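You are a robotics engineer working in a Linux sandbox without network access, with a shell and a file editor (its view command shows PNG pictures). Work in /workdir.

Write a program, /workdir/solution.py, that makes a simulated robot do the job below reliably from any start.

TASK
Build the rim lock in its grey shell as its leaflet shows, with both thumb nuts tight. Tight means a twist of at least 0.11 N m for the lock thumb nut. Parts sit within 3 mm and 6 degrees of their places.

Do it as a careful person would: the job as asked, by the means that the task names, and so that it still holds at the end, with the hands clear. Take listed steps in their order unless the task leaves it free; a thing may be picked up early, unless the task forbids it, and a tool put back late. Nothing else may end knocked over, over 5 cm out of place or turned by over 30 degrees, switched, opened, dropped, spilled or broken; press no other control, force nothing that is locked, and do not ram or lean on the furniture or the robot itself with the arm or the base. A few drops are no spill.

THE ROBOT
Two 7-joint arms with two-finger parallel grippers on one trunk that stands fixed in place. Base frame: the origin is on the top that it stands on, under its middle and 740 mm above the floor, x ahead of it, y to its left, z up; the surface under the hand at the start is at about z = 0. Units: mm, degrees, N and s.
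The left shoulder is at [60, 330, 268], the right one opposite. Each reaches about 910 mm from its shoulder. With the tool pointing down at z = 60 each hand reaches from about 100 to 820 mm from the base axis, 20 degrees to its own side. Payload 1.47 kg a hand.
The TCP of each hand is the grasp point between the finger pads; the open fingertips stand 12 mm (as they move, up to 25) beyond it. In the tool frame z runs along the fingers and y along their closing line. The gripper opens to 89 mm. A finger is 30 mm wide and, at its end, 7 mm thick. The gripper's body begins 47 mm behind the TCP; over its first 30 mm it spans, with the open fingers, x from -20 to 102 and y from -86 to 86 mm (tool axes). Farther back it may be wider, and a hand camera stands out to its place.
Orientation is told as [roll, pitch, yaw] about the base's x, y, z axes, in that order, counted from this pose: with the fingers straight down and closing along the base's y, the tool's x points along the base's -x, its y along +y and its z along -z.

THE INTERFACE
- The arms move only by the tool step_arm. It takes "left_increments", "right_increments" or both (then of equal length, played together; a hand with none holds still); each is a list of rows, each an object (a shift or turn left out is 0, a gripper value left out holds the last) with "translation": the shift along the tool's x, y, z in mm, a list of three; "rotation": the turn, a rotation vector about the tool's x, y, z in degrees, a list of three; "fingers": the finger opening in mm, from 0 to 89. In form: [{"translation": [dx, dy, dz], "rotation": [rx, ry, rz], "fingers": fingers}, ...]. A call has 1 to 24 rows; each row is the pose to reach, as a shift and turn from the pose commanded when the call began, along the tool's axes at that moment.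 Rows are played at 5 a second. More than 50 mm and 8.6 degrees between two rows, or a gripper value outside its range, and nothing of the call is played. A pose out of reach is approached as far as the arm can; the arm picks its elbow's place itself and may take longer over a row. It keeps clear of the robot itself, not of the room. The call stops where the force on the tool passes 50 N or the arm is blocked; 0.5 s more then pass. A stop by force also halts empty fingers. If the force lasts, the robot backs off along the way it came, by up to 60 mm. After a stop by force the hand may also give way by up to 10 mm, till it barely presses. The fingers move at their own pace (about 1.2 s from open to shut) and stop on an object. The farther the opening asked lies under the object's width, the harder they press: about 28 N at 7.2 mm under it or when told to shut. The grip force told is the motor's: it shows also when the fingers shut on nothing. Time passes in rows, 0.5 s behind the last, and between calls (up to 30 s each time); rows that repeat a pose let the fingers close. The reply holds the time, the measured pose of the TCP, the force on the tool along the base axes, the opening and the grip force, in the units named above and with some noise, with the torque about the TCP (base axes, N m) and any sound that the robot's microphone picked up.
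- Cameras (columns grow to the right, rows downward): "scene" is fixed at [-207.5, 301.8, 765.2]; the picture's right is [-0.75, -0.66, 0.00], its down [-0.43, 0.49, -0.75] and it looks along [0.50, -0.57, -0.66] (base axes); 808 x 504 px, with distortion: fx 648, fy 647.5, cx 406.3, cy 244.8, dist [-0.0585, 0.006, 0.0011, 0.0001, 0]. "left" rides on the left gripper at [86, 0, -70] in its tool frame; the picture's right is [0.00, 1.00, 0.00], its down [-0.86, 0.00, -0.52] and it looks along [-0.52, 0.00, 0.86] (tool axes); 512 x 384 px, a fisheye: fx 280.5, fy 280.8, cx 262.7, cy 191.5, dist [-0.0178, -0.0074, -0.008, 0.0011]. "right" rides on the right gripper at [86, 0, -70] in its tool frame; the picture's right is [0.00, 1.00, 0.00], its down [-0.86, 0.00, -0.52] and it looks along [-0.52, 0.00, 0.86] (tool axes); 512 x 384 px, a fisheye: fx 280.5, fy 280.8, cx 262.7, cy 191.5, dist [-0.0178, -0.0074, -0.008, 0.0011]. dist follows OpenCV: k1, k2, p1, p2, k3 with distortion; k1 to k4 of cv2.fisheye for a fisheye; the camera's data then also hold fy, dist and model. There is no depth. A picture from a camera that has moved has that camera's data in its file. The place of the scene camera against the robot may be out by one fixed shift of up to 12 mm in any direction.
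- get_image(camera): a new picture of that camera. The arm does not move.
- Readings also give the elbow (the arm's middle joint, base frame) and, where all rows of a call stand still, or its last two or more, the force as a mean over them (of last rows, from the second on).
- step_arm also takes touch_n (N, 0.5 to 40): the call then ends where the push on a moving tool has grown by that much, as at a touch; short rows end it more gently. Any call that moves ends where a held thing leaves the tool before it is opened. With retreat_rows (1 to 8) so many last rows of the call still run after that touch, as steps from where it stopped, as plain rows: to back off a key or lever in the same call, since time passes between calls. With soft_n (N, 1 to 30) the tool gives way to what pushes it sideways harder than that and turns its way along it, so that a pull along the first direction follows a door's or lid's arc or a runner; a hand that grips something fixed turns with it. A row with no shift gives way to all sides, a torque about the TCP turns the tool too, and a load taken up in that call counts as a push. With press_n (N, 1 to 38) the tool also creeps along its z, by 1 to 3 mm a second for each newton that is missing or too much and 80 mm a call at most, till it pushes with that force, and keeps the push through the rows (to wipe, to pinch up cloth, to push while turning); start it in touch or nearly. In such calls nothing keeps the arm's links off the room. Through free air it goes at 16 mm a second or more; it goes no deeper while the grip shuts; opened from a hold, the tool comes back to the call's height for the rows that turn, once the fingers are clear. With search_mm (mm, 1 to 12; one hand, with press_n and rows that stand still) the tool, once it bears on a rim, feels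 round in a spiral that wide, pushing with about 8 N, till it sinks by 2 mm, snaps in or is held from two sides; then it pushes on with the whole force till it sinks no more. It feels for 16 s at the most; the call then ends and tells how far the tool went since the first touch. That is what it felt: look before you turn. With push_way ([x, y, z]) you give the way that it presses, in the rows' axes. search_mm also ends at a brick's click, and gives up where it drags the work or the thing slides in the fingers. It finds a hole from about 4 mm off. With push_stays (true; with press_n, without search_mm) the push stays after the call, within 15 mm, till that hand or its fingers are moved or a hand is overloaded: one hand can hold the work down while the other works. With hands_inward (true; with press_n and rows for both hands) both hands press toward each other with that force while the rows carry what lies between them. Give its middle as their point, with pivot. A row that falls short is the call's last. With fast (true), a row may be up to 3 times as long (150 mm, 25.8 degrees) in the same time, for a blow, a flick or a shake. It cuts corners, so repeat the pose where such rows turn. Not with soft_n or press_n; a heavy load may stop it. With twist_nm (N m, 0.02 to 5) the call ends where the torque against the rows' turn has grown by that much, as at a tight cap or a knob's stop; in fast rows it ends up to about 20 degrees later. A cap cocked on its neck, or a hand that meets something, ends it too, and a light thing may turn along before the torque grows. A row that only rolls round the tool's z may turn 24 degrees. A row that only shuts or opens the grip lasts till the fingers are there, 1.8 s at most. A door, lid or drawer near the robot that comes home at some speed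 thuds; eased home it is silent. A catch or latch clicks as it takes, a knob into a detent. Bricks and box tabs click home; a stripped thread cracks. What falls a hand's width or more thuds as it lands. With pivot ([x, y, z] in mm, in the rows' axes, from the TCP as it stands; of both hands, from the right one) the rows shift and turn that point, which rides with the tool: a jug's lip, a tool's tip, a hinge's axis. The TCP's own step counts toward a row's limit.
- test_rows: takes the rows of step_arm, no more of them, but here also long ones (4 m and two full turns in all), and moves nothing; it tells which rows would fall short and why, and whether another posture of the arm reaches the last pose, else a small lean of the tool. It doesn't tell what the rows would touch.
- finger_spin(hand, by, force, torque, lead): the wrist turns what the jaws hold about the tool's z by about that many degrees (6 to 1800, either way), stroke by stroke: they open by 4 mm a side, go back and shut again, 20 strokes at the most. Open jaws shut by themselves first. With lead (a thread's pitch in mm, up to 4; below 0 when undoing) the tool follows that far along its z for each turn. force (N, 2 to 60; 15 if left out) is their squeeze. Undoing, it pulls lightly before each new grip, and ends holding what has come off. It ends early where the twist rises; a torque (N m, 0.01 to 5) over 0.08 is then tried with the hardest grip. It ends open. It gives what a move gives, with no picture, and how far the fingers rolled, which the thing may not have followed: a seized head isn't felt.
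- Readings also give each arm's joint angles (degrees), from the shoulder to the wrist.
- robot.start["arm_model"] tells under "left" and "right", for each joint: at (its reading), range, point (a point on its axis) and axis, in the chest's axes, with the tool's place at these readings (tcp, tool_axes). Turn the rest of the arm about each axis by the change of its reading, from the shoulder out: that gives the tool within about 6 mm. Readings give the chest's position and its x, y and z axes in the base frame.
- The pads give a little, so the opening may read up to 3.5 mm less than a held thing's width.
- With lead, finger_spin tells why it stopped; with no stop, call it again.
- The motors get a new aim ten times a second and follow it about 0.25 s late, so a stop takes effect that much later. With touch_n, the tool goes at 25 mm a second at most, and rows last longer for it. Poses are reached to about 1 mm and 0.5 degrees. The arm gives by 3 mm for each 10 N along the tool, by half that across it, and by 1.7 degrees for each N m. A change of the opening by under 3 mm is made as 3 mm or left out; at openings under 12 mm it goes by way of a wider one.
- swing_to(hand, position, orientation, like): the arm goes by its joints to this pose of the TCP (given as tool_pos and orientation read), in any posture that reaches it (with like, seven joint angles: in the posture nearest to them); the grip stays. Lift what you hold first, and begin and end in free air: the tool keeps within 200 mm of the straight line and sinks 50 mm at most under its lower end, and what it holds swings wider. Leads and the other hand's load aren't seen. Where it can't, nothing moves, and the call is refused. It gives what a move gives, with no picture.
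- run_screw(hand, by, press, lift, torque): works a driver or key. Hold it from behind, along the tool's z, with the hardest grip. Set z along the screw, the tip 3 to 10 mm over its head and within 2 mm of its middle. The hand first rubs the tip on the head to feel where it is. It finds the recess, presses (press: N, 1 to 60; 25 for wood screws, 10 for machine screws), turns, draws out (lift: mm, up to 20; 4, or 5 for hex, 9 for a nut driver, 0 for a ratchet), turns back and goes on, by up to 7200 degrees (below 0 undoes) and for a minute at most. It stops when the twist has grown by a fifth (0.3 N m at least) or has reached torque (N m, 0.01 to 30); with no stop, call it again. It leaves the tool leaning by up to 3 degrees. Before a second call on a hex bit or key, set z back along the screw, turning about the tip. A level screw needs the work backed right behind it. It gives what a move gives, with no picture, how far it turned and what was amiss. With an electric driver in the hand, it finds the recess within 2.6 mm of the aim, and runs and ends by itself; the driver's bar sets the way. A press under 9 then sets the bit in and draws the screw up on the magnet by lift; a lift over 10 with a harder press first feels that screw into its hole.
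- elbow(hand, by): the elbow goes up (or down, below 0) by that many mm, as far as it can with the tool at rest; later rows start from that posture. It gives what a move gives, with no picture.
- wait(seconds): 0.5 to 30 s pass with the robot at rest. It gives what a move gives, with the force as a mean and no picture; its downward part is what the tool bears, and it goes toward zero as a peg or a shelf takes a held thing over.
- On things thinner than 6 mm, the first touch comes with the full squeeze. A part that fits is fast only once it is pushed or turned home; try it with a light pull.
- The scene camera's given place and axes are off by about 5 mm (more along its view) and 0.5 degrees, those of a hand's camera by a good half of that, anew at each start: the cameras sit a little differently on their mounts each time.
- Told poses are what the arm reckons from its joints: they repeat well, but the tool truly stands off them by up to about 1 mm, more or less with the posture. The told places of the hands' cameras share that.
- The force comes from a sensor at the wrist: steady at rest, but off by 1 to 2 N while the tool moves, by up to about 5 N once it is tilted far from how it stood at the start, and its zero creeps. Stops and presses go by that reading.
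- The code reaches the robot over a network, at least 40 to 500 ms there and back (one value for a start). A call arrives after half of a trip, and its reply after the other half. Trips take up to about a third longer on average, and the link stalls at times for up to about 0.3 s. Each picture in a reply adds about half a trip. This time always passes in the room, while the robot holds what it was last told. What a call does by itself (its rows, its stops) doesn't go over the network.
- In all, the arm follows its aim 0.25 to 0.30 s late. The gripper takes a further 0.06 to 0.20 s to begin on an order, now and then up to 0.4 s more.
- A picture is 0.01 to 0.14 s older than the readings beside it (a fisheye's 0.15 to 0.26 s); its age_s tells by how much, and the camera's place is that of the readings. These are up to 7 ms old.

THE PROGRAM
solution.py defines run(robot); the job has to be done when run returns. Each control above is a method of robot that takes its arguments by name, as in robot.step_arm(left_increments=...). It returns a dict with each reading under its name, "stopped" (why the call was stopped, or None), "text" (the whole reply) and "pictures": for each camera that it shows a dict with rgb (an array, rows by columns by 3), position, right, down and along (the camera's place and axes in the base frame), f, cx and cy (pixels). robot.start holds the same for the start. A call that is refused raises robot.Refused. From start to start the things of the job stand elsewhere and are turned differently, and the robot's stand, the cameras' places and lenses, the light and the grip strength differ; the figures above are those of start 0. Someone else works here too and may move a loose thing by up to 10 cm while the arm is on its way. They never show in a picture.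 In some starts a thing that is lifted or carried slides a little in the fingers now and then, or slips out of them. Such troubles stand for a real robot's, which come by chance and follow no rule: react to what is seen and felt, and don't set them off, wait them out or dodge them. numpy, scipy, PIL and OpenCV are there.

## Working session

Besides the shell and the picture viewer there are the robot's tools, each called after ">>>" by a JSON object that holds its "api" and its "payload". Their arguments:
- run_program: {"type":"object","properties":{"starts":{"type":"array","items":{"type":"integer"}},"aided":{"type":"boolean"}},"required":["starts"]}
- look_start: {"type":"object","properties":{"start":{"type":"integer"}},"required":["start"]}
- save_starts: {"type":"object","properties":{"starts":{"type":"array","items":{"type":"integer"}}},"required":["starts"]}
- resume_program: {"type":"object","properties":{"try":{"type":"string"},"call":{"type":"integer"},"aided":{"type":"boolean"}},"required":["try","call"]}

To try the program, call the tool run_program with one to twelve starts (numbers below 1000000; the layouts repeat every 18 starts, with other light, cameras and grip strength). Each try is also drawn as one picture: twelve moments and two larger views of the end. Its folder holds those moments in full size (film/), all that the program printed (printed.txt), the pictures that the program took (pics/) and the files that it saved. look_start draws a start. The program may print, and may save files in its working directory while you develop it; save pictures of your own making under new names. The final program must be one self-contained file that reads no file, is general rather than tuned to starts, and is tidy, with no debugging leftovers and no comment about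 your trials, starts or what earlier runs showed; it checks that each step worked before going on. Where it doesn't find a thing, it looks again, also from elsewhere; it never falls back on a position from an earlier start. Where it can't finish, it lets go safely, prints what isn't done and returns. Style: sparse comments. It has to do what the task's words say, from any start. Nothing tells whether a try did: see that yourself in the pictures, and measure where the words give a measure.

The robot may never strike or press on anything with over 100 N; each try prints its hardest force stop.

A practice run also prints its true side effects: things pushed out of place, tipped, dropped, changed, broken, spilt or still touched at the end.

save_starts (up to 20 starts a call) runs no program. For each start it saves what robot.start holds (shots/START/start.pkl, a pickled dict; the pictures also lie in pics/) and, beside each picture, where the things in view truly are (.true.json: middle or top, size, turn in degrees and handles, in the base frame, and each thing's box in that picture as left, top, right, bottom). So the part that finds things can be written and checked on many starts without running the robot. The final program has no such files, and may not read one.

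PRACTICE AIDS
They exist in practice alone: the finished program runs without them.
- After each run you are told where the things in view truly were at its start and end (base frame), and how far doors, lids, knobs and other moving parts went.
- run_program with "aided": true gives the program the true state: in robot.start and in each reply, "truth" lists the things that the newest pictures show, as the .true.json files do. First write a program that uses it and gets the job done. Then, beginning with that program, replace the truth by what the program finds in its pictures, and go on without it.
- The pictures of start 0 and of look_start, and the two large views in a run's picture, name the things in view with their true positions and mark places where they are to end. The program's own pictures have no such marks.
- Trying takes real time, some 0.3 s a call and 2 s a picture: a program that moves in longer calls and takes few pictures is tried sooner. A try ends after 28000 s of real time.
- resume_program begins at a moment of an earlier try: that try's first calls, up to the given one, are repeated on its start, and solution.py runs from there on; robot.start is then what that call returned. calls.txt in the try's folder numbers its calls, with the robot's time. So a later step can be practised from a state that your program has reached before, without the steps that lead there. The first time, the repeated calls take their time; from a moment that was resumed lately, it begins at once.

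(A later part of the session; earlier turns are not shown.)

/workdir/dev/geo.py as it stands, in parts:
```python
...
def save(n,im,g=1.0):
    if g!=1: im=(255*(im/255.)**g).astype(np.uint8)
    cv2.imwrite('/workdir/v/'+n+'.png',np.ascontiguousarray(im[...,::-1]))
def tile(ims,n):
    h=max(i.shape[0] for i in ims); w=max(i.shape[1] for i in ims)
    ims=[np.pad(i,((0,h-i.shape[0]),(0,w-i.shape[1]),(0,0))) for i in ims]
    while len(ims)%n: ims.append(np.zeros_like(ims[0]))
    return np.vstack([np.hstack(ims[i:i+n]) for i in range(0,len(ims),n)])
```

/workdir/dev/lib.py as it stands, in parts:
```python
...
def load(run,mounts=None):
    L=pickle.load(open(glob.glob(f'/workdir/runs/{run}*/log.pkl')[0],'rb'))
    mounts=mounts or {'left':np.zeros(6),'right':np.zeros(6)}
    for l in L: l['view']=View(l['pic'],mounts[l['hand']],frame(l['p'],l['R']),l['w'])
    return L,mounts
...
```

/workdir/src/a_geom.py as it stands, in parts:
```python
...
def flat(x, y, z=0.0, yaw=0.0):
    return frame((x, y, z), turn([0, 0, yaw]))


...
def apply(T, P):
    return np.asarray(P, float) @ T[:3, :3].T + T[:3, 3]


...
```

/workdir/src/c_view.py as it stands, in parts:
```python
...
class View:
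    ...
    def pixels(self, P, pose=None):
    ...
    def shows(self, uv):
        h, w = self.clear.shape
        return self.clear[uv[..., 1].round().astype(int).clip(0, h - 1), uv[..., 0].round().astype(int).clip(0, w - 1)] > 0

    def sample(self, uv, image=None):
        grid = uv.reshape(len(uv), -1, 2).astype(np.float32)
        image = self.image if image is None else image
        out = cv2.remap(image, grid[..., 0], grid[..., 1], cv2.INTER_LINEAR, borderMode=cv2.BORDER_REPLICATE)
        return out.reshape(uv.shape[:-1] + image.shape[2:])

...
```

>>> {"api": "run_program", "payload": {"starts": [0,1,2,3,4,5,6,7,8], "aided": true}}

```text
start 0: the program ran to its end; ended at 25 s after 21 calls; force stops 0; side effects: none; picture: runs/010_start0/film.png
truly, at the start (base frame, mm): dead bolt middle [433.0, -25.0, 9.0], turned 108.0 degrees; brass lock lever middle [311.0, -31.0, 18.0], turned -94.0 degrees; black lock lever middle [267.0, -28.0, 18.0], turned -93.0 degrees; copper lock lever middle [215.0, -30.0, 18.0], turned -90.0 degrees; latch bolt middle [383.0, 102.0, 9.0], turned -177.0 degrees; lock follower middle [146.0, -34.0, 10.0], turned 1.0 degrees; latch spring middle [240.0, -199.0, 5.0], turned -176.0 degrees; lock cover middle [264.0, -562.0, 15.0], turned 2.0 degrees; door knob middle [178.0, -286.0, 38.0], turned -8.0 degrees; lock thumb nut middle [235.0, -358.0, 7.0], turned -152.0 degrees; lock thumb nut middle [242.0, -303.0, 7.0], turned -34.0 degrees; rim lock leaflet middle [616.0, -192.0, 133.0], turned -90.0 degrees; brass cover plate middle [390.0, 315.0, 20.0], turned -90.0 degrees
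truly, at the end (base frame, mm): dead bolt middle [433.0, -25.0, 9.0], turned 108.0 degrees; brass lock lever middle [311.0, -31.0, 18.0], turned -94.0 degrees; black lock lever middle [267.0, -28.0, 18.0], turned -93.0 degrees; copper lock lever middle [215.0, -30.0, 18.0], turned -90.0 degrees; latch bolt middle [383.0, 102.0, 9.0], turned -177.0 degrees; lock follower middle [146.0, -34.0, 10.0], turned 1.0 degrees; latch spring middle [240.0, -199.0, 5.0], turned -176.0 degrees; lock cover middle [264.0, -562.0, 15.0], turned 2.0 degrees; door knob middle [178.0, -286.0, 38.0], turned -8.0 degrees; lock thumb nut middle [235.0, -358.0, 7.0], turned -152.0 degrees; lock thumb nut middle [242.0, -303.0, 7.0], turned -34.0 degrees; black dimmer knob middle [225.0, 390.0, 17.0], turned -90.0 degrees
24.9

start 1: the program ran to its end; ended at 27 s after 21 calls; force stops 0; side effects: none; picture: runs/010_start1/film.png
truly, at the start (base frame, mm): dead bolt middle [376.0, 106.0, 9.0], turned 60.0 degrees; brass lock lever middle [325.0, -30.0, 18.0], turned -90.0 degrees; black lock lever middle [269.0, -21.0, 18.0], turned -92.0 degrees; copper lock lever middle [214.0, -24.0, 18.0], turned -81.0 degrees; latch bolt middle [417.0, -108.0, 9.0], turned -167.0 degrees; lock follower middle [149.0, -65.0, 10.0], turned 146.0 degrees; latch spring middle [216.0, -216.0, 5.0], turned -97.0 degrees; lock cover middle [377.0, -500.0, 20.0], turned -79.0 degrees; door knob middle [197.0, -139.0, 38.0], turned -85.0 degrees; lock thumb nut middle [119.0, -217.0, 7.0], turned -146.0 degrees; lock thumb nut middle [458.0, -293.0, 7.0], turned -113.0 degrees; rim lock leaflet middle [609.0, -335.0, 133.0], turned -86.0 degrees; brass cover plate middle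 [390.0, 315.0, 20.0], turned -90.0 degrees
truly, at the end (base frame, mm): dead bolt middle [376.0, 106.0, 9.0], turned 60.0 degrees; brass lock lever middle [325.0, -30.0, 18.0], turned -90.0 degrees; black lock lever middle [269.0, -21.0, 18.0], turned -92.0 degrees; copper lock lever middle [214.0, -24.0, 18.0], turned -81.0 degrees; latch bolt middle [417.0, -108.0, 9.0], turned -167.0 degrees; lock follower middle [149.0, -65.0, 10.0], turned 146.0 degrees; latch spring middle [216.0, -216.0, 5.0], turned -97.0 degrees; lock cover middle [377.0, -500.0, 20.0], turned -79.0 degrees; door knob middle [197.0, -139.0, 38.0], turned -85.0 degrees; lock thumb nut middle [119.0, -217.0, 7.0], turned -146.0 degrees; lock thumb nut middle [458.0, -293.0, 7.0], turned -113.0 degrees; black dimmer knob middle [225.0, 390.0, 17.0], turned -90.0 degrees
26.7

start 2: the program ran to its end; ended at 27 s after 21 calls; force stops 0; side effects: none; picture: runs/010_start2/film.png
truly, at the start (base frame, mm): dead bolt middle [463.0, -216.0, 9.0], turned 107.0 degrees; brass lock lever middle [322.0, -33.0, 18.0], turned -88.0 degrees; black lock lever middle [266.0, -28.0, 18.0], turned -90.0 degrees; copper lock lever middle [215.0, -30.0, 18.0], turned -90.0 degrees; latch bolt middle [211.0, 122.0, 9.0], turned 147.0 degrees; lock follower middle [252.0, -354.0, 10.0], turned -141.0 degrees; latch spring middle [218.0, -297.0, 5.0], turned 170.0 degrees; lock cover middle [247.0, -556.0, 16.0], turned -5.0 degrees; door knob middle [460.0, -396.0, 38.0], turned 126.0 degrees; lock thumb nut middle [397.0, -615.0, 7.0], turned -155.0 degrees; lock thumb nut middle [138.0, -232.0, 7.0], turned 47.0 degrees; rim lock leaflet middle [626.0, -241.0, 133.0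], turned -90.0 degrees
truly, at the end (base frame, mm): dead bolt middle [463.0, -216.0, 9.0], turned 107.0 degrees; brass lock lever middle [322.0, -33.0, 18.0], turned -88.0 degrees; black lock lever middle [266.0, -28.0, 18.0], turned -90.0 degrees; copper lock lever middle [215.0, -30.0, 18.0], turned -90.0 degrees; latch bolt middle [211.0, 122.0, 9.0], turned 147.0 degrees; lock follower middle [252.0, -354.0, 10.0], turned -141.0 degrees; latch spring middle [218.0, -297.0, 5.0], turned 170.0 degrees; lock cover middle [247.0, -556.0, 16.0], turned -5.0 degrees; door knob middle [460.0, -396.0, 38.0], turned 126.0 degrees; lock thumb nut middle [397.0, -615.0, 7.0], turned -155.0 degrees; lock thumb nut middle [138.0, -232.0, 7.0], turned 47.0 degrees; black dimmer knob middle [225.0, 390.0, 17.0], turned -90.0 degrees
26.6

start 3: the program ran to its end; ended at 24 s after 21 calls; force stops 0; side effects: none; picture: runs/010_start3/film.png
truly, at the start (base frame, mm): dead bolt middle [264.0, 81.0, 9.0], turned -143.0 degrees; brass lock lever middle [316.0, -29.0, 18.0], turned -98.0 degrees; black lock lever middle [260.0, -35.0, 18.0], turned -83.0 degrees; copper lock lever middle [215.0, -30.0, 18.0], turned -90.0 degrees; latch bolt middle [123.0, -188.0, 9.0], turned -1.0 degrees; lock follower middle [466.0, -162.0, 10.0], turned 49.0 degrees; latch spring middle [189.0, -586.0, 5.0], turned 72.0 degrees; lock cover middle [382.0, -521.0, 19.0], turned -29.0 degrees; door knob middle [460.0, -385.0, 38.0], turned -147.0 degrees; lock thumb nut middle [227.0, -344.0, 7.0], turned 120.0 degrees; lock thumb nut middle [225.0, -258.0, 7.0], turned 22.0 degrees; rim lock leaflet middle [619.0, -250.0, 133.0], turned -90.0 degrees
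truly, at the end (base frame, mm): dead bolt middle [264.0, 81.0, 9.0], turned -143.0 degrees; brass lock lever middle [316.0, -29.0, 18.0], turned -98.0 degrees; black lock lever middle [260.0, -35.0, 18.0], turned -83.0 degrees; copper lock lever middle [215.0, -30.0, 18.0], turned -90.0 degrees; latch bolt middle [123.0, -188.0, 9.0], turned -1.0 degrees; lock follower middle [466.0, -162.0, 10.0], turned 49.0 degrees; latch spring middle [189.0, -586.0, 5.0], turned 72.0 degrees; lock cover middle [382.0, -521.0, 19.0], turned -29.0 degrees; door knob middle [460.0, -385.0, 38.0], turned -147.0 degrees; lock thumb nut middle [227.0, -344.0, 7.0], turned 120.0 degrees; lock thumb nut middle [225.0, -258.0, 7.0], turned 22.0 degrees; black dimmer knob middle [225.0, 390.0, 17.0], turned -90.0 degrees
24.4

start 4: the program ran to its end; ended at 23 s after 21 calls; force stops 0; side effects: none; picture: runs/010_start4/film.png
truly, at the start (base frame, mm): dead bolt middle [381.0, 56.0, 9.0], turned -177.0 degrees; brass lock lever middle [315.0, -27.0, 18.0], turned -93.0 degrees; black lock lever middle [265.0, -32.0, 18.0], turned -84.0 degrees; copper lock lever middle [216.0, -27.0, 18.0], turned -83.0 degrees; latch bolt middle [425.0, -47.0, 9.0], turned 58.0 degrees; lock follower middle [439.0, -398.0, 10.0], turned 119.0 degrees; latch spring middle [298.0, -414.0, 5.0], turned 165.0 degrees; lock cover middle [389.0, -539.0, 17.0], turned 12.0 degrees; door knob middle [163.0, -206.0, 38.0], turned -74.0 degrees; lock thumb nut middle [244.0, -162.0, 7.0], turned -25.0 degrees; lock thumb nut middle [211.0, -288.0, 7.0], turned 52.0 degrees; rim lock leaflet middle [613.0, -294.0, 133.0], turned -90.0 degrees; brass cover plate middle [390.0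, 315.0, 20.0], turned -90.0 degrees
truly, at the end (base frame, mm): dead bolt middle [381.0, 56.0, 9.0], turned -177.0 degrees; brass lock lever middle [315.0, -27.0, 18.0], turned -93.0 degrees; black lock lever middle [265.0, -32.0, 18.0], turned -84.0 degrees; copper lock lever middle [216.0, -27.0, 18.0], turned -83.0 degrees; latch bolt middle [425.0, -47.0, 9.0], turned 58.0 degrees; lock follower middle [439.0, -398.0, 10.0], turned 119.0 degrees; latch spring middle [298.0, -414.0, 5.0], turned 165.0 degrees; lock cover middle [389.0, -539.0, 17.0], turned 12.0 degrees; door knob middle [163.0, -206.0, 38.0], turned -74.0 degrees; lock thumb nut middle [244.0, -162.0, 7.0], turned -25.0 degrees; lock thumb nut middle [211.0, -288.0, 7.0], turned 52.0 degrees; black dimmer knob middle [225.0, 390.0, 17.0], turned -90.0 degrees
23.2

start 5: the program ran to its end; ended at 28 s after 21 calls; force stops 0; side effects: none; picture: runs/010_start5/film.png
truly, at the start (base frame, mm): dead bolt middle [371.0, 168.0, 9.0], turned 15.0 degrees; brass lock lever middle [120.0, 31.0, 18.0], turned 2.0 degrees; black lock lever middle [132.0, -37.0, 18.0], turned 10.0 degrees; copper lock lever middle [130.0, -85.0, 18.0], turned 0.0 degrees; latch bolt middle [66.0, 132.0, 9.0], turned -30.0 degrees; lock follower middle [187.0, 165.0, 10.0], turned 61.0 degrees; latch spring middle [577.0, -140.0, 5.0], turned -166.0 degrees; lock cover middle [670.0, 76.0, 15.0], turned 56.0 degrees; door knob middle [355.0, -182.0, 38.0], turned 29.0 degrees; lock thumb nut middle [509.0, 42.0, 7.0], turned -141.0 degrees; lock thumb nut middle [459.0, -65.0, 7.0], turned 122.0 degrees; rim lock leaflet middle [363.0, 320.0, 133.0], turned 2.0 degrees
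truly, at the end (base frame, mm): dead bolt middle [371.0, 168.0, 9.0], turned 15.0 degrees; brass lock lever middle [120.0, 31.0, 18.0], turned 2.0 degrees; black lock lever middle [132.0, -37.0, 18.0], turned 10.0 degrees; copper lock lever middle [130.0, -85.0, 18.0], turned 0.0 degrees; latch bolt middle [66.0, 132.0, 9.0], turned -30.0 degrees; lock follower middle [187.0, 165.0, 10.0], turned 61.0 degrees; latch spring middle [577.0, -140.0, 5.0], turned -166.0 degrees; lock cover middle [670.0, 76.0, 15.0], turned 56.0 degrees; door knob middle [355.0, -182.0, 38.0], turned 29.0 degrees; lock thumb nut middle [509.0, 42.0, 7.0], turned -141.0 degrees; lock thumb nut middle [459.0, -65.0, 7.0], turned 122.0 degrees; rim lock leaflet middle [363.0, 320.0, 133.0], turned 2.0 degrees
27.6

start 6: the program ran to its end; ended at 26 s after 21 calls; force stops 0; side effects: none; picture: runs/010_start6/film.png
truly, at the start (base frame, mm): dead bolt middle [82.0, -156.0, 9.0], turned 68.0 degrees; brass lock lever middle [327.0, -130.0, 18.0], turned -83.0 degrees; black lock lever middle [273.0, -127.0, 18.0], turned -93.0 degrees; copper lock lever middle [215.0, -130.0, 18.0], turned -90.0 degrees; latch bolt middle [388.0, -12.0, 9.0], turned 176.0 degrees; lock follower middle [210.0, -205.0, 10.0], turned -109.0 degrees; latch spring middle [452.0, -322.0, 5.0], turned 83.0 degrees; lock cover middle [359.0, -634.0, 18.0], turned 38.0 degrees; door knob middle [231.0, -351.0, 38.0], turned 84.0 degrees; lock thumb nut middle [224.0, -408.0, 7.0], turned -86.0 degrees; lock thumb nut middle [241.0, -461.0, 7.0], turned -9.0 degrees; rim lock leaflet middle [602.0, -324.0, 133.0], turned -85.0 degrees; brass cover plate middle [390.0, 215.0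, 20.0], turned -90.0 degrees
truly, at the end (base frame, mm): dead bolt middle [82.0, -156.0, 9.0], turned 68.0 degrees; brass lock lever middle [327.0, -130.0, 18.0], turned -83.0 degrees; black lock lever middle [273.0, -127.0, 18.0], turned -93.0 degrees; copper lock lever middle [215.0, -130.0, 18.0], turned -90.0 degrees; latch bolt middle [388.0, -12.0, 9.0], turned 176.0 degrees; lock follower middle [210.0, -205.0, 10.0], turned -109.0 degrees; latch spring middle [452.0, -322.0, 5.0], turned 83.0 degrees; lock cover middle [359.0, -634.0, 18.0], turned 38.0 degrees; door knob middle [231.0, -351.0, 38.0], turned 84.0 degrees; lock thumb nut middle [224.0, -408.0, 7.0], turned -86.0 degrees; lock thumb nut middle [241.0, -461.0, 7.0], turned -9.0 degrees
25.4

start 7: the program ran to its end; ended at 29 s after 21 calls; force stops 0; side effects: none; picture: runs/010_start7/film.png
truly, at the start (base frame, mm): dead bolt middle [340.0, -95.0, 9.0], turned 116.0 degrees; brass lock lever middle [272.0, -128.0, 18.0], turned -83.0 degrees; black lock lever middle [225.0, -128.0, 18.0], turned -92.0 degrees; copper lock lever middle [177.0, -128.0, 18.0], turned -84.0 degrees; latch bolt middle [413.0, -243.0, 9.0], turned 102.0 degrees; lock follower middle [145.0, -413.0, 10.0], turned 16.0 degrees; latch spring middle [56.0, -93.0, 5.0], turned -28.0 degrees; lock cover middle [369.0, -673.0, 15.0], turned -76.0 degrees; door knob middle [397.0, -448.0, 38.0], turned 153.0 degrees; lock thumb nut middle [192.0, -239.0, 7.0], turned -70.0 degrees; lock thumb nut middle [436.0, -374.0, 7.0], turned 14.0 degrees; rim lock leaflet middle [565.0, -342.0, 133.0], turned -89.0 degrees; brass cover plate middle [340.0, 215.0, 20.0], turned -90.0 degrees
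truly, at the end (base frame, mm): dead bolt middle [340.0, -95.0, 9.0], turned 116.0 degrees; brass lock lever middle [272.0, -128.0, 18.0], turned -83.0 degrees; black lock lever middle [225.0, -128.0, 18.0], turned -92.0 degrees; copper lock lever middle [177.0, -128.0, 18.0], turned -84.0 degrees; latch bolt middle [413.0, -243.0, 9.0], turned 102.0 degrees; lock follower middle [145.0, -413.0, 10.0], turned 16.0 degrees; latch spring middle [56.0, -93.0, 5.0], turned -28.0 degrees; lock cover middle [369.0, -673.0, 15.0], turned -76.0 degrees; door knob middle [397.0, -448.0, 38.0], turned 153.0 degrees; lock thumb nut middle [192.0, -239.0, 7.0], turned -70.0 degrees; lock thumb nut middle [436.0, -374.0, 7.0], turned 14.0 degrees
28.6

start 8: the program ran to its end; ended at 25 s after 21 calls; force stops 0; side effects: none; picture: runs/010_start8/film.png
truly, at the start (base frame, mm): dead bolt middle [268.0, 77.0, 9.0], turned 158.0 degrees; brass lock lever middle [318.0, -30.0, 18.0], turned -85.0 degrees; black lock lever middle [272.0, -37.0, 18.0], turned -88.0 degrees; copper lock lever middle [222.0, -37.0, 18.0], turned -75.0 degrees; latch bolt middle [509.0, 117.0, 9.0], turned 5.0 degrees; lock follower middle [105.0, -408.0, 10.0], turned -179.0 degrees; latch spring middle [137.0, -244.0, 5.0], turned -172.0 degrees; lock cover middle [429.0, -541.0, 16.0], turned -3.0 degrees; door knob middle [250.0, -383.0, 38.0], turned 104.0 degrees; lock thumb nut middle [467.0, -185.0, 7.0], turned 57.0 degrees; lock thumb nut middle [317.0, -437.0, 7.0], turned 84.0 degrees; rim lock leaflet middle [610.0, -232.0, 133.0], turned -85.0 degrees
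truly, at the end (base frame, mm): dead bolt middle [268.0, 77.0, 9.0], turned 158.0 degrees; brass lock lever middle [318.0, -30.0, 18.0], turned -85.0 degrees; black lock lever middle [272.0, -37.0, 18.0], turned -88.0 degrees; copper lock lever middle [222.0, -37.0, 18.0], turned -75.0 degrees; latch bolt middle [509.0, 117.0, 9.0], turned 5.0 degrees; lock follower middle [105.0, -408.0, 10.0], turned -179.0 degrees; latch spring middle [137.0, -244.0, 5.0], turned -172.0 degrees; lock cover middle [429.0, -541.0, 16.0], turned -3.0 degrees; door knob middle [250.0, -383.0, 38.0], turned 104.0 degrees; lock thumb nut middle [467.0, -185.0, 7.0], turned 57.0 degrees; lock thumb nut middle [317.0, -437.0, 7.0], turned 84.0 degrees; black dimmer knob middle [225.0, 390.0, 17.0], turned -90.0 degrees
25.2
```

```bash
ls /workdir/runs
```

```text
002_start1
003_start0
004_start0
005_start0
007_start2
008_start2
009_start0
010_start0
010_start1
010_start2
010_start3
010_start4
010_start5
010_start6
010_start7
010_start8
```

>>> {"api": "run_program", "payload": {"starts": [9,10,11,12,13,14,15,16,17], "aided": true}}

```text
start 9: the program ran to its end; ended at 25 s after 21 calls; force stops 0; side effects: none; picture: runs/011_start9/film.png
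truly, at the start (base frame, mm): dead bolt middle [428.0, -48.0, 9.0], turned 29.0 degrees; brass lock lever middle [318.0, -222.0, 18.0], turned -79.0 degrees; black lock lever middle [259.0, -222.0, 18.0], turned -84.0 degrees; copper lock lever middle [211.0, -239.0, 18.0], turned -85.0 degrees; latch bolt middle [236.0, -108.0, 9.0], turned 76.0 degrees; lock follower middle [175.0, -475.0, 10.0], turned -33.0 degrees; latch spring middle [138.0, -545.0, 5.0], turned -167.0 degrees; lock cover middle [400.0, -675.0, 20.0], turned -90.0 degrees; door knob middle [56.0, -602.0, 38.0], turned -135.0 degrees; lock thumb nut middle [481.0, -725.0, 7.0], turned -95.0 degrees; lock thumb nut middle [216.0, -530.0, 7.0], turned -76.0 degrees; brass cover plate middle [390.0, 115.0, 20.0], turned -90.0 degrees; yellow dimmer knob middle [225.0, 86.0, 17.0], turned -90.0 degrees; blue dimmer knob middle [225.0, 138.0, 17.0], turned -90.0 degrees
truly, at the end (base frame, mm): dead bolt middle [428.0, -48.0, 9.0], turned 29.0 degrees; brass lock lever middle [318.0, -222.0, 18.0], turned -79.0 degrees; black lock lever middle [259.0, -222.0, 18.0], turned -84.0 degrees; copper lock lever middle [211.0, -239.0, 18.0], turned -85.0 degrees; latch bolt middle [236.0, -108.0, 9.0], turned 76.0 degrees; lock follower middle [175.0, -475.0, 10.0], turned -33.0 degrees; latch spring middle [138.0, -545.0, 5.0], turned -167.0 degrees; lock cover middle [400.0, -675.0, 20.0], turned -90.0 degrees; door knob middle [56.0, -602.0, 38.0], turned -135.0 degrees; lock thumb nut middle [481.0, -725.0, 7.0], turned -95.0 degrees; lock thumb nut middle [216.0, -530.0, 7.0], turned -76.0 degrees
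24.2

start 10: the program ran to its end; ended at 25 s after 21 calls; force stops 0; side effects: none; picture: runs/011_start10/film.png
truly, at the start (base frame, mm): dead bolt middle [195.0, -155.0, 9.0], turned 15.0 degrees; brass lock lever middle [323.0, -25.0, 18.0], turned -87.0 degrees; black lock lever middle [260.0, -23.0, 18.0], turned -93.0 degrees; copper lock lever middle [215.0, -30.0, 18.0], turned -90.0 degrees; latch bolt middle [489.0, 67.0, 9.0], turned 164.0 degrees; lock follower middle [234.0, -277.0, 10.0], turned 144.0 degrees; latch spring middle [352.0, -395.0, 5.0], turned 111.0 degrees; lock cover middle [404.0, -499.0, 20.0], turned -175.0 degrees; door knob middle [219.0, -337.0, 38.0], turned 177.0 degrees; lock thumb nut middle [159.0, -390.0, 7.0], turned -61.0 degrees; lock thumb nut middle [114.0, -233.0, 7.0], turned -39.0 degrees
truly, at the end (base frame, mm): dead bolt middle [195.0, -155.0, 9.0], turned 15.0 degrees; brass lock lever middle [323.0, -25.0, 18.0], turned -87.0 degrees; black lock lever middle [260.0, -23.0, 18.0], turned -93.0 degrees; copper lock lever middle [215.0, -30.0, 18.0], turned -90.0 degrees; latch bolt middle [489.0, 67.0, 9.0], turned 164.0 degrees; lock follower middle [234.0, -277.0, 10.0], turned 144.0 degrees; latch spring middle [352.0, -395.0, 5.0], turned 111.0 degrees; lock cover middle [404.0, -499.0, 20.0], turned -175.0 degrees; door knob middle [219.0, -337.0, 38.0], turned 177.0 degrees; lock thumb nut middle [159.0, -390.0, 7.0], turned -61.0 degrees; lock thumb nut middle [114.0, -233.0, 7.0], turned -39.0 degrees; black dimmer knob middle [225.0, 390.0, 17.0], turned -90.0 degrees
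25.0

start 11: the program ran to its end; ended at 26 s after 21 calls; force stops 0; side effects: none; picture: runs/011_start11/film.png
truly, at the start (base frame, mm): dead bolt middle [189.0, -214.0, 9.0], turned 156.0 degrees; brass lock lever middle [328.0, -24.0, 18.0], turned -91.0 degrees; black lock lever middle [261.0, -30.0, 18.0], turned -94.0 degrees; copper lock lever middle [215.0, -30.0, 18.0], turned -90.0 degrees; latch bolt middle [342.0, 102.0, 9.0], turned 135.0 degrees; lock follower middle [144.0, -424.0, 10.0], turned 87.0 degrees; latch spring middle [142.0, -102.0, 5.0], turned 19.0 degrees; lock cover middle [389.0, -416.0, 17.0], turned 1.0 degrees; door knob middle [360.0, -583.0, 38.0], turned 120.0 degrees; lock thumb nut middle [175.0, -323.0, 7.0], turned -51.0 degrees; lock thumb nut middle [308.0, -516.0, 7.0], turned 122.0 degrees; rim lock leaflet middle [604.0, -202.0, 133.0], turned -85.0 degrees
truly, at the end (base frame, mm): dead bolt middle [189.0, -214.0, 9.0], turned 156.0 degrees; brass lock lever middle [328.0, -24.0, 18.0], turned -91.0 degrees; black lock lever middle [261.0, -30.0, 18.0], turned -94.0 degrees; copper lock lever middle [215.0, -30.0, 18.0], turned -90.0 degrees; latch bolt middle [342.0, 102.0, 9.0], turned 135.0 degrees; lock follower middle [144.0, -424.0, 10.0], turned 87.0 degrees; latch spring middle [142.0, -102.0, 5.0], turned 19.0 degrees; lock cover middle [389.0, -416.0, 17.0], turned 1.0 degrees; door knob middle [360.0, -583.0, 38.0], turned 120.0 degrees; lock thumb nut middle [175.0, -323.0, 7.0], turned -51.0 degrees; lock thumb nut middle [308.0, -516.0, 7.0], turned 122.0 degrees; black dimmer knob middle [225.0, 390.0, 17.0], turned -90.0 degrees
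25.9

start 12: the program ran to its end; ended at 26 s after 21 calls; force stops 0; side effects: none; picture: runs/011_start12/film.png
truly, at the start (base frame, mm): dead bolt middle [267.0, 97.0, 9.0], turned -151.0 degrees; brass lock lever middle [325.0, -30.0, 18.0], turned -90.0 degrees; black lock lever middle [271.0, -23.0, 18.0], turned -84.0 degrees; copper lock lever middle [215.0, -30.0, 18.0], turned -90.0 degrees; latch bolt middle [394.0, -23.0, 9.0], turned 75.0 degrees; lock follower middle [150.0, -94.0, 10.0], turned -138.0 degrees; lock cover middle [394.0, -571.0, 16.0], turned 128.0 degrees; door knob middle [187.0, -641.0, 38.0], turned -62.0 degrees; lock thumb nut middle [122.0, -233.0, 7.0], turned 97.0 degrees; lock thumb nut middle [199.0, -282.0, 7.0], turned -25.0 degrees; rim lock leaflet middle [619.0, -250.0, 133.0], turned -90.0 degrees; brass cover plate middle [390.0, 315.0, 20.0], turned -90.0 degrees
truly, at the end (base frame, mm): dead bolt middle [267.0, 97.0, 9.0], turned -151.0 degrees; brass lock lever middle [325.0, -30.0, 18.0], turned -90.0 degrees; black lock lever middle [271.0, -23.0, 18.0], turned -84.0 degrees; copper lock lever middle [215.0, -30.0, 18.0], turned -90.0 degrees; latch bolt middle [394.0, -23.0, 9.0], turned 75.0 degrees; lock follower middle [150.0, -94.0, 10.0], turned -138.0 degrees; lock cover middle [394.0, -571.0, 16.0], turned 128.0 degrees; door knob middle [187.0, -641.0, 38.0], turned -62.0 degrees; lock thumb nut middle [122.0, -233.0, 7.0], turned 97.0 degrees; lock thumb nut middle [199.0, -282.0, 7.0], turned -25.0 degrees
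25.9

start 13: the program ran to its end; ended at 28 s after 21 calls; force stops 0; side effects: none; picture: runs/011_start13/film.png
truly, at the start (base frame, mm): dead bolt middle [497.0, 11.0, 9.0], turned 6.0 degrees; brass lock lever middle [322.0, -134.0, 18.0], turned -83.0 degrees; black lock lever middle [261.0, -133.0, 18.0], turned -95.0 degrees; copper lock lever middle [208.0, -133.0, 18.0], turned -88.0 degrees; latch bolt middle [443.0, -142.0, 9.0], turned -136.0 degrees; lock follower middle [226.0, -342.0, 10.0], turned 103.0 degrees; latch spring middle [306.0, -544.0, 5.0], turned 40.0 degrees; lock cover middle [415.0, -671.0, 8.0], turned 3.0 degrees; door knob middle [191.0, -241.0, 38.0], turned 131.0 degrees; lock thumb nut middle [112.0, -446.0, 7.0], turned 149.0 degrees; lock thumb nut middle [477.0, -518.0, 7.0], turned -63.0 degrees; rim lock leaflet middle [614.0, -339.0, 133.0], turned -91.0 degrees; brass cover plate middle [390.0, 215.0, 20.0], turned -90.0 degrees; yellow dimmer knob middle [225.0, 186.0, 17.0], turned -90.0 degrees
truly, at the end (base frame, mm): dead bolt middle [497.0, 11.0, 9.0], turned 6.0 degrees; brass lock lever middle [322.0, -134.0, 18.0], turned -83.0 degrees; black lock lever middle [261.0, -133.0, 18.0], turned -95.0 degrees; copper lock lever middle [208.0, -133.0, 18.0], turned -88.0 degrees; latch bolt middle [443.0, -142.0, 9.0], turned -136.0 degrees; lock follower middle [226.0, -342.0, 10.0], turned 103.0 degrees; latch spring middle [306.0, -544.0, 5.0], turned 40.0 degrees; lock cover middle [415.0, -671.0, 8.0], turned 3.0 degrees; door knob middle [191.0, -241.0, 38.0], turned 131.0 degrees; lock thumb nut middle [112.0, -446.0, 7.0], turned 149.0 degrees; lock thumb nut middle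 [477.0, -518.0, 7.0], turned -63.0 degrees
27.5

start 14: the program ran to its end; ended at 24 s after 21 calls; force stops 0; side effects: none; picture: runs/011_start14/film.png
truly, at the start (base frame, mm): dead bolt middle [392.0, -113.0, 9.0], turned -76.0 degrees; brass lock lever middle [334.0, -120.0, 18.0], turned -90.0 degrees; black lock lever middle [278.0, -135.0, 18.0], turned -97.0 degrees; copper lock lever middle [223.0, -129.0, 18.0], turned -75.0 degrees; latch bolt middle [639.0, -129.0, 9.0], turned 75.0 degrees; lock follower middle [463.0, -175.0, 10.0], turned -142.0 degrees; latch spring middle [231.0, -321.0, 5.0], turned 89.0 degrees; lock cover middle [128.0, -548.0, 8.0], turned -85.0 degrees; door knob middle [189.0, -411.0, 38.0], turned -44.0 degrees; lock thumb nut middle [322.0, -486.0, 7.0], turned 4.0 degrees; lock thumb nut middle [217.0, -313.0, 9.0], turned 70.0 degrees; brass cover plate middle [390.0, 215.0, 20.0], turned -90.0 degrees; yellow dimmer knob middle [225.0, 186.0, 17.0], turned -90.0 degrees
truly, at the end (base frame, mm): dead bolt middle [392.0, -113.0, 9.0], turned -76.0 degrees; brass lock lever middle [334.0, -120.0, 18.0], turned -90.0 degrees; black lock lever middle [278.0, -135.0, 18.0], turned -97.0 degrees; copper lock lever middle [223.0, -129.0, 18.0], turned -75.0 degrees; latch bolt middle [639.0, -129.0, 9.0], turned 75.0 degrees; lock follower middle [463.0, -175.0, 10.0], turned -142.0 degrees; latch spring middle [231.0, -321.0, 5.0], turned 89.0 degrees; lock cover middle [128.0, -548.0, 8.0], turned -85.0 degrees; door knob middle [189.0, -411.0, 38.0], turned -44.0 degrees; lock thumb nut middle [322.0, -486.0, 7.0], turned 4.0 degrees; lock thumb nut middle [217.0, -313.0, 9.0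], turned 70.0 degrees; rim lock leaflet middle [576.0, -431.0, 133.0], turned -92.0 degrees
24.1

start 15: the program ran to its end; ended at 23 s after 21 calls; force stops 0; side effects: none; picture: runs/011_start15/film.png
truly, at the start (base frame, mm): dead bolt middle [451.0, -81.0, 9.0], turned 38.0 degrees; brass lock lever middle [322.0, -128.0, 18.0], turned -90.0 degrees; black lock lever middle [269.0, -127.0, 18.0], turned -84.0 degrees; copper lock lever middle [212.0, -138.0, 18.0], turned -85.0 degrees; latch bolt middle [422.0, -204.0, 9.0], turned -171.0 degrees; lock follower middle [472.0, -399.0, 10.0], turned -22.0 degrees; latch spring middle [98.0, -152.0, 5.0], turned -44.0 degrees; lock cover middle [425.0, -535.0, 20.0], turned -70.0 degrees; door knob middle [155.0, -486.0, 38.0], turned 80.0 degrees; lock thumb nut middle [244.0, -478.0, 7.0], turned -157.0 degrees; lock thumb nut middle [232.0, -342.0, 7.0], turned 122.0 degrees; brass cover plate middle [390.0, 215.0, 20.0], turned -90.0 degrees; rim lock leaflet middle [619.0, -350.0, 133.0], turned -90.0 degrees; yellow dimmer knob middle [225.0, 186.0, 17.0], turned -90.0 degrees
truly, at the end (base frame, mm): dead bolt middle [451.0, -81.0, 9.0], turned 38.0 degrees; brass lock lever middle [322.0, -128.0, 18.0], turned -90.0 degrees; black lock lever middle [269.0, -127.0, 18.0], turned -84.0 degrees; copper lock lever middle [212.0, -138.0, 18.0], turned -85.0 degrees; latch bolt middle [422.0, -204.0, 9.0], turned -171.0 degrees; lock follower middle [472.0, -399.0, 10.0], turned -22.0 degrees; lock cover middle [425.0, -535.0, 20.0], turned -70.0 degrees; door knob middle [155.0, -486.0, 38.0], turned 80.0 degrees; lock thumb nut middle [244.0, -478.0, 7.0], turned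 -157.0 degrees; lock thumb nut middle [232.0, -342.0, 7.0], turned 122.0 degrees
23.3

start 16: the program ran to its end; ended at 28 s after 21 calls; force stops 0; side effects: none; picture: runs/011_start16/film.png
truly, at the start (base frame, mm): dead bolt middle [397.0, -115.0, 9.0], turned 22.0 degrees; brass lock lever middle [324.0, -23.0, 18.0], turned -80.0 degrees; black lock lever middle [256.0, -21.0, 18.0], turned -91.0 degrees; copper lock lever middle [216.0, -25.0, 18.0], turned -89.0 degrees; latch bolt middle [542.0, 29.0, 9.0], turned -19.0 degrees; lock follower middle [205.0, -197.0, 10.0], turned -145.0 degrees; latch spring middle [386.0, -9.0, 5.0], turned -116.0 degrees; lock cover middle [453.0, -545.0, 16.0], turned -10.0 degrees; door knob middle [311.0, -509.0, 38.0], turned 7.0 degrees; lock thumb nut middle [366.0, -393.0, 7.0], turned 100.0 degrees; lock thumb nut middle [164.0, -468.0, 7.0], turned -81.0 degrees; rim lock leaflet middle [608.0, -236.0, 133.0], turned -86.0 degrees
truly, at the end (base frame, mm): dead bolt middle [397.0, -115.0, 9.0], turned 22.0 degrees; brass lock lever middle [324.0, -23.0, 18.0], turned -80.0 degrees; black lock lever middle [256.0, -21.0, 18.0], turned -91.0 degrees; copper lock lever middle [216.0, -25.0, 18.0], turned -89.0 degrees; latch bolt middle [542.0, 29.0, 9.0], turned -19.0 degrees; lock follower middle [205.0, -197.0, 10.0], turned -145.0 degrees; latch spring middle [386.0, -9.0, 5.0], turned -116.0 degrees; lock cover middle [453.0, -545.0, 16.0], turned -10.0 degrees; door knob middle [311.0, -509.0, 38.0], turned 7.0 degrees; lock thumb nut middle [366.0, -393.0, 7.0], turned 100.0 degrees; lock thumb nut middle [164.0, -468.0, 7.0], turned -81.0 degrees; black dimmer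 knob middle [225.0, 390.0, 17.0], turned -90.0 degrees
27.8

start 17: the program ran to its end; ended at 31 s after 21 calls; force stops 0; side effects: none; picture: runs/011_start17/film.png
truly, at the start (base frame, mm): dead bolt middle [82.0, -164.0, 9.0], turned 111.0 degrees; brass lock lever middle [333.0, -40.0, 18.0], turned -89.0 degrees; black lock lever middle [279.0, -33.0, 18.0], turned -97.0 degrees; copper lock lever middle [232.0, -39.0, 18.0], turned -88.0 degrees; latch bolt middle [431.0, -79.0, 9.0], turned 90.0 degrees; lock follower middle [436.0, 112.0, 10.0], turned -131.0 degrees; latch spring middle [204.0, -253.0, 5.0], turned -63.0 degrees; lock cover middle [395.0, -563.0, 15.0], turned -161.0 degrees; door knob middle [190.0, -143.0, 38.0], turned -24.0 degrees; lock thumb nut middle [164.0, -350.0, 7.0], turned -89.0 degrees; lock thumb nut middle [466.0, -399.0, 7.0], turned 87.0 degrees; rim lock leaflet middle [612.0, -255.0, 133.0], turned -89.0 degrees
truly, at the end (base frame, mm): dead bolt middle [82.0, -164.0, 9.0], turned 111.0 degrees; brass lock lever middle [333.0, -40.0, 18.0], turned -89.0 degrees; black lock lever middle [279.0, -33.0, 18.0], turned -97.0 degrees; copper lock lever middle [232.0, -39.0, 18.0], turned -88.0 degrees; latch bolt middle [431.0, -79.0, 9.0], turned 90.0 degrees; lock follower middle [436.0, 112.0, 10.0], turned -131.0 degrees; latch spring middle [204.0, -253.0, 5.0], turned -63.0 degrees; lock cover middle [395.0, -563.0, 15.0], turned -161.0 degrees; door knob middle [190.0, -143.0, 38.0], turned -24.0 degrees; lock thumb nut middle [164.0, -350.0, 7.0], turned -89.0 degrees; lock thumb nut middle [466.0, -399.0, 7.0], turned 87.0 degrees; black dimmer knob middle [225.0, 390.0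, 17.0], turned -90.0 degrees
30.3
```

```bash
cd /workdir/dev && cat > t1.py <<'E'
from lib import *
L,_=load('010_start7')
ims=[l['pic']['rgb'] for l in L]
for r in ('010_start5','011_start9','011_start14'):
    L,_=load(r); ims.append(L[2]['pic']['rgb'])
save('a',tile(ims,4),0.8)
E
python t1.py
```

```text
(no output)
```

View /workdir/v/a.png

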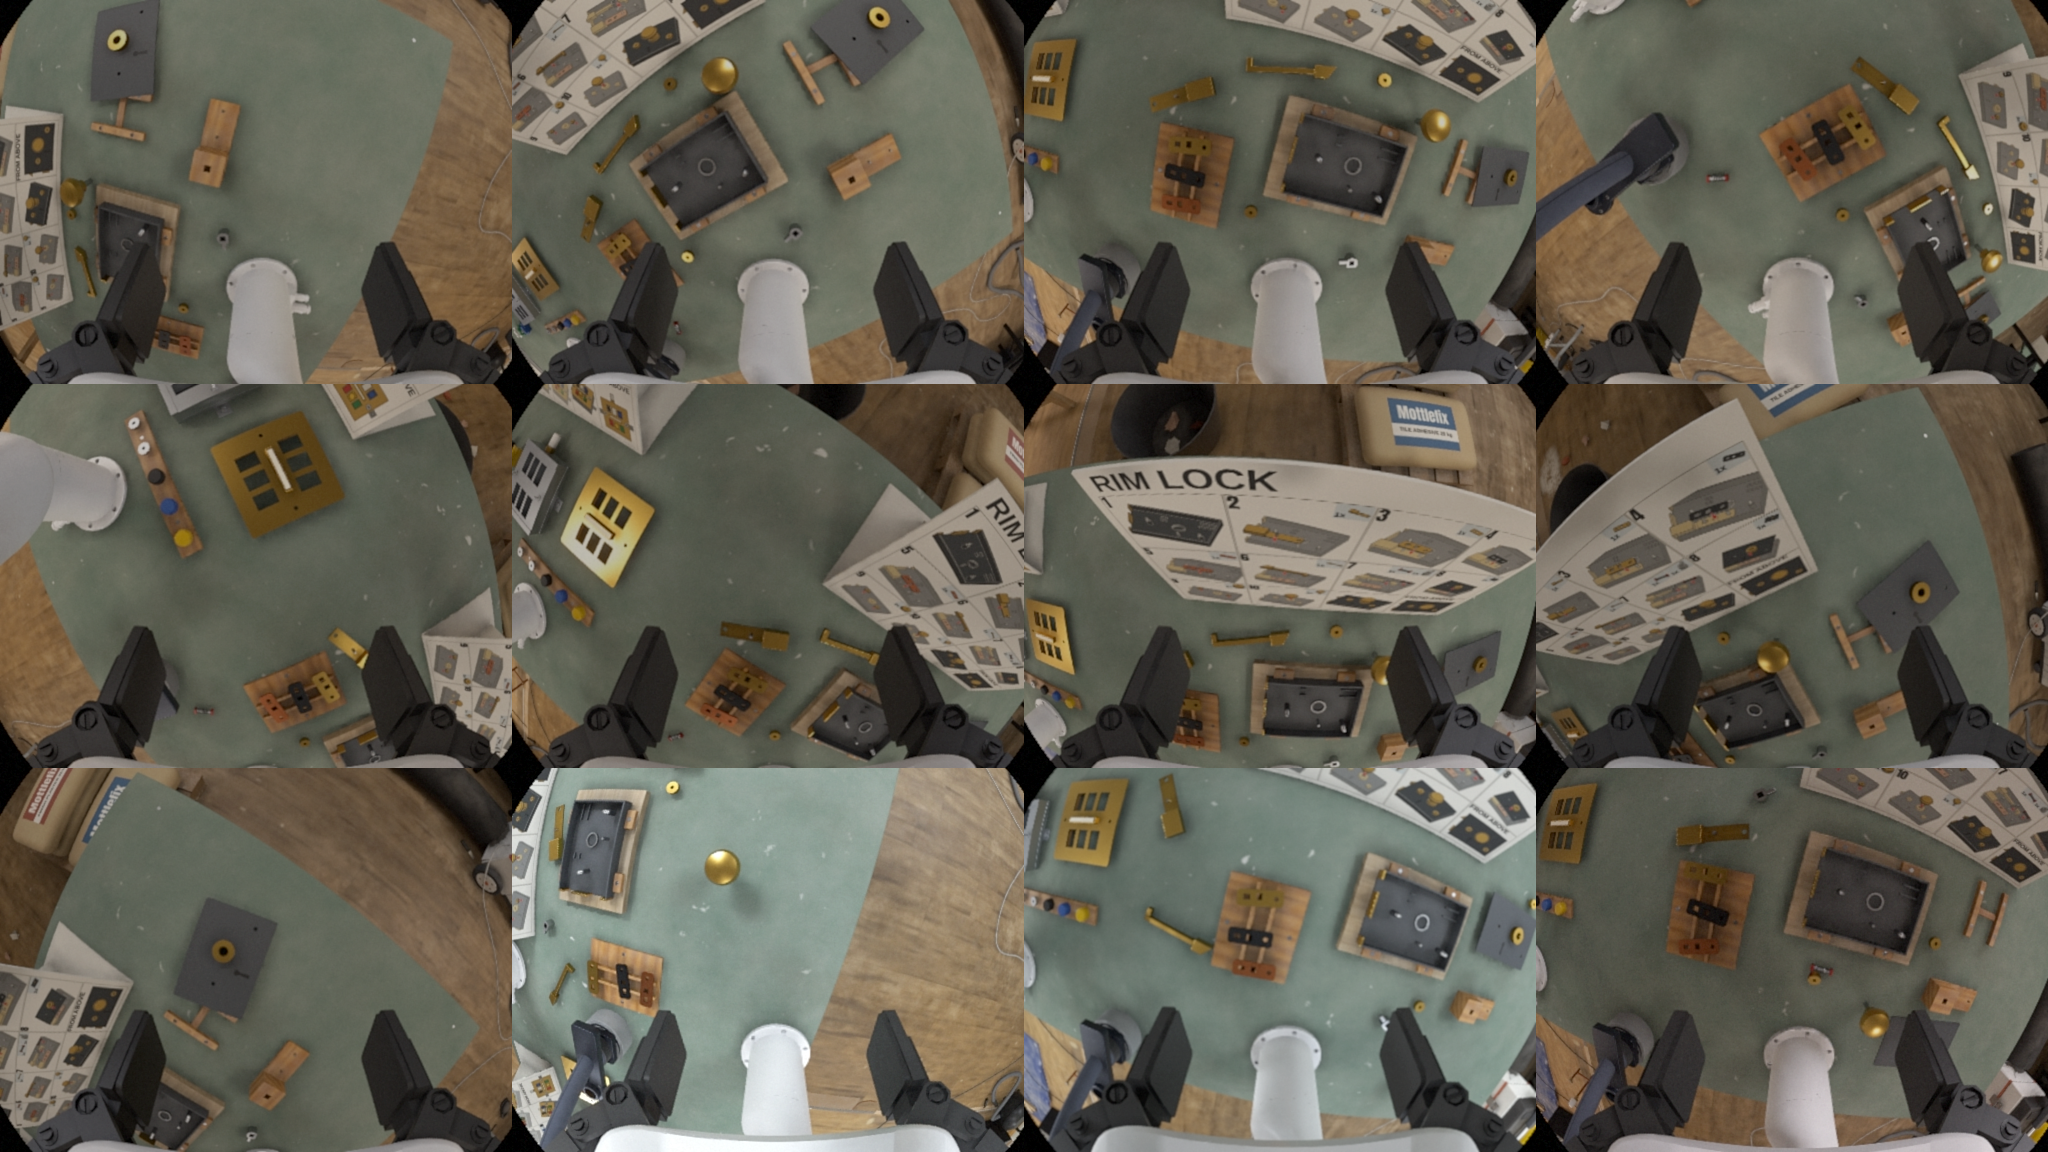

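```bash
cd /workdir/dev && cat >> lib.py <<'E'
SHORT={'dead bolt':'dead bolt','brass lock lever':'brass lever','black lock lever':'black lever','copper lock lever':'copper lever','latch bolt':'latch','lock follower':'follower','latch spring':'spring','lock cover':'cover','door knob':'knob','lock thumb nut':'nut','rim lock leaflet':'leaflet'}
def high(n): return load(f'01[01]_start{n}/'[:-1]+'/..' if 0 else (f'010_start{n}' if n<9 else f'011_start{n}'))
def truths(L):
    th={}
    for l in L:
        tr=l['truth'] or []
        for t in (tr['things'] if isinstance(tr,dict) else tr):
            if t['name'] in SHORT and not any(u['name']==t['name'] and np.linalg.norm(np.subtract(u['centre'],t['centre']))<5 for u in th.values()): th[len(th)]=t
    return [(SHORT[t['name']],t) for t in th.values()]
E
sed -i "s#glob.glob(f'/workdir/runs/{run}\*/log.pkl')\[0\]#(glob.glob(f'/workdir/runs/{run}/log.pkl') or glob.glob(f'/workdir/runs/{run}*/log.pkl'))[0]#" lib.py
cat > t1.py <<'E'
from lib import *
S={}
def table_colour(v):
    px=v.image[::4,::4][v.clear[::4,::4]>0]+2; lg=np.log(px); a,b=lg[:,0]-lg[:,1],lg[:,2]-lg[:,1]
    k=(a<-0.03)&(b<0.03)&(b>-0.35)&(px[:,1]>35); return np.median(px[k],0)
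for n in range(18):
    L,_=high(n); th=truths(L)
    tc=[table_colour(l['view']) for l in L]
    print(n,len(th),tc[0],tc[2],tc[6],[t['centre'][:2]+[t['yaw']] for k,t in th if k=='leaflet' or (k=='spring' and n==12)])
    for l,c in zip(L,tc):
        v=l['view']
        for k,t in th:
            T=flat(*t['centre'][:2],0,t['yaw'])
            pts={'dead bolt':[('brass',(-34,0,17)),('brass',(25,0,3))],'brass lever':[('lbrass',(11,0,19))],'black lever':[('lblack',(11,0,19))],'copper lever':[('lcopper',(11,0,19)),('wood',(45,20,8))],'follower':[('foll',(0,-13,20))],'spring':[('red',(15,0,10)),('red',(-15,0,10))],'cover':[('cover',(-30,30,12))],'knob':[('knob',(0,0,74))],'nut':[('nut',(6,0,14))],'latch':[('brass',(-42,2,17))],'leaflet':[('paper',(0,-93,5))]}[k]
            for name,p in pts:
                P=apply(T,[p]); d=P[0]-v.eye
                if v.shows(v.pixels(P))[0] and np.hypot(*d[:2])<0.7*-d[2]:
                    x=np.log((v.sample(v.pixels(P))[0]+2)/c); S.setdefault(name,[]).append((x[0]-x[1],x[2]-x[1],x[1]))
        for p in np.random.rand(10,2)*(300,120)+(150,-700):
            P=np.array([[*p,0]])
            if v.shows(v.pixels(P))[0]: x=np.log((v.sample(v.pixels(P))[0]+2)/c); S.setdefault('table',[]).append((x[0]-x[1],x[2]-x[1],x[1]))
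for k,x in S.items(): print(k,len(x),*[np.percentile(np.array(x)[:,i],(5,25,50,75,95)) for i in range(3)])
E
python t1.py
```

```text
0 12 [103.96 109.39  95.09] [110.79 116.42 100.6 ] [109.   115.44  99.53] [[616.0, -192.0, -90.0]]
1 12 [122.87 136.72 129.78] [119.56 131.98 124.55] [125.24 137.16 129.26] [[609.0, -335.0, -86.0]]
2 12 [108.91 122.72 111.72] [ 99.93 111.8  100.83] [119.12 132.53 120.06] [[626.0, -241.0, -90.0]]
3 12 [126.12 134.18 120.25] [125.35 132.92 118.42] [120.9  128.01 114.17] [[619.0, -250.0, -90.0]]
4 12 [ 92.78 102.78  92.54] [ 99.09 108.32  97.45] [91.03 99.44 89.48] [[613.0, -294.0, -90.0]]
5 12 [118.02 134.21 124.47] [123.81 142.73 131.68] [105.62 122.17 112.93] [[363.0, 320.0, 2.0]]
6 12 [ 89.67 101.8   93.55] [ 94.07 105.98  96.61] [103.05 115.52 105.71] [[602.0, -324.0, -85.0]]
7 12 [85.52 91.16 76.37] [73.06 76.81 64.  ] [70.4  73.8  61.73] [[565.0, -342.0, -89.0]]
8 12 [109.76 123.55 120.56] [103.7  115.55 112.2 ] [101.48 113.24 110.02] [[610.0, -232.0, -85.0]]
9 12 [116.34 133.93 123.53] [ 93.64 107.47  98.56] [ 96.09 109.59 100.84] [[596.0, -356.0, -92.0]]
10 12 [114.11 121.96 105.2 ] [83.87 89.09 76.73] [80.55 86.19 74.39] [[619.0, -252.0, -91.0]]
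11 12 [136.8  155.87 148.97] [116.49 131.97 124.29] [123.02 139.72 132.14] [[604.0, -202.0, -85.0]]
12 11 [100.97 108.13  96.4 ] [93.26 99.2  87.91] [78.85 83.51 74.14] [[619.0, -250.0, -90.0]]
13 12 [131.59 146.83 137.  ] [110.26 120.75 111.  ] [105.83 115.69 106.91] [[614.0, -339.0, -91.0]]
14 12 [91.83 95.82 83.23] [65.26 67.89 57.8 ] [64.88 67.5  57.98] [[576.0, -431.0, -92.0]]
15 12 [137.8  145.9  124.86] [137.77 144.89 123.3 ] [110.38 116.57  98.82] [[619.0, -350.0, -90.0]]
16 12 [127.29 149.1  138.12] [137.39 158.76 147.7 ] [141.82 157.8  151.18] [[608.0, -236.0, -86.0]]
17 12 [136.87 154.11 144.54] [126.65 142.68 132.14] [110.14 124.69 116.13] [[612.0, -255.0, -89.0]]
cover 55 [0.07 0.08 0.08 0.09 0.1 ] [0.13 0.14 0.15 0.15 0.16] [-0.66 -0.54 -0.47 -0.34 -0.22]
table 859 [-0.02 -0.    0.01  0.05  0.32] [-0.22 -0.    0.01  0.02  0.15] [-0.51 -0.15  0.01  0.09  0.26]
nut 106 [0.14 0.29 0.34 0.37 0.43] [-0.94 -0.72 -0.63 -0.49 -0.16] [-0.68 -0.47 -0.24  0.    0.34]
brass 140 [0.32 0.36 0.38 0.4  0.42] [-0.98 -0.87 -0.8  -0.75 -0.69] [-0.6  -0.42 -0.26 -0.09  0.38]
lbrass 66 [0.32 0.36 0.39 0.41 0.43] [-0.99 -0.87 -0.81 -0.75 -0.67] [-0.6  -0.47 -0.26  0.03  0.39]
lblack 63 [0.08 0.09 0.11 0.13 0.18] [0.1  0.13 0.14 0.16 0.19] [-1.74 -1.57 -1.41 -1.15 -0.99]
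lcopper 58 [0.73 0.75 0.77 0.78 0.8 ] [-0.61 -0.57 -0.52 -0.48 -0.44] [-0.94 -0.84 -0.73 -0.59 -0.4 ]
wood 61 [0.39 0.42 0.44 0.45 0.48] [-0.41 -0.35 -0.29 -0.25 -0.2 ] [-0.44 -0.33 -0.25 -0.17 -0.02]
red 88 [0.16 0.38 0.51 0.67 0.9 ] [-0.01  0.01  0.03  0.06  0.1 ] [-0.93 -0.62 -0.45 -0.29 -0.13]
knob 44 [0.25 0.37 0.39 0.4  0.43] [-0.96 -0.86 -0.83 -0.78 -0.5 ] [-0.58 -0.41 -0.27 -0.06  0.57]
foll 43 [0.04 0.09 0.1  0.11 0.13] [0.04 0.07 0.08 0.11 0.14] [-0.72 -0.39 -0.16  0.03  0.29]
paper 55 [0.06 0.11 0.12 0.13 0.16] [0.01 0.04 0.05 0.06 0.07] [-0.08  0.26  0.35  0.44  0.53]
```

```bash
cd /workdir/dev && cat > t1.py <<'E'
from lib import *
L,_=high(12)
save('a',tile([cv2.resize(l['pic']['rgb'],None,fx=1.3,fy=1.3) for l in L],3),0.7)
E
python t1.py
```

```text
(no output)
```

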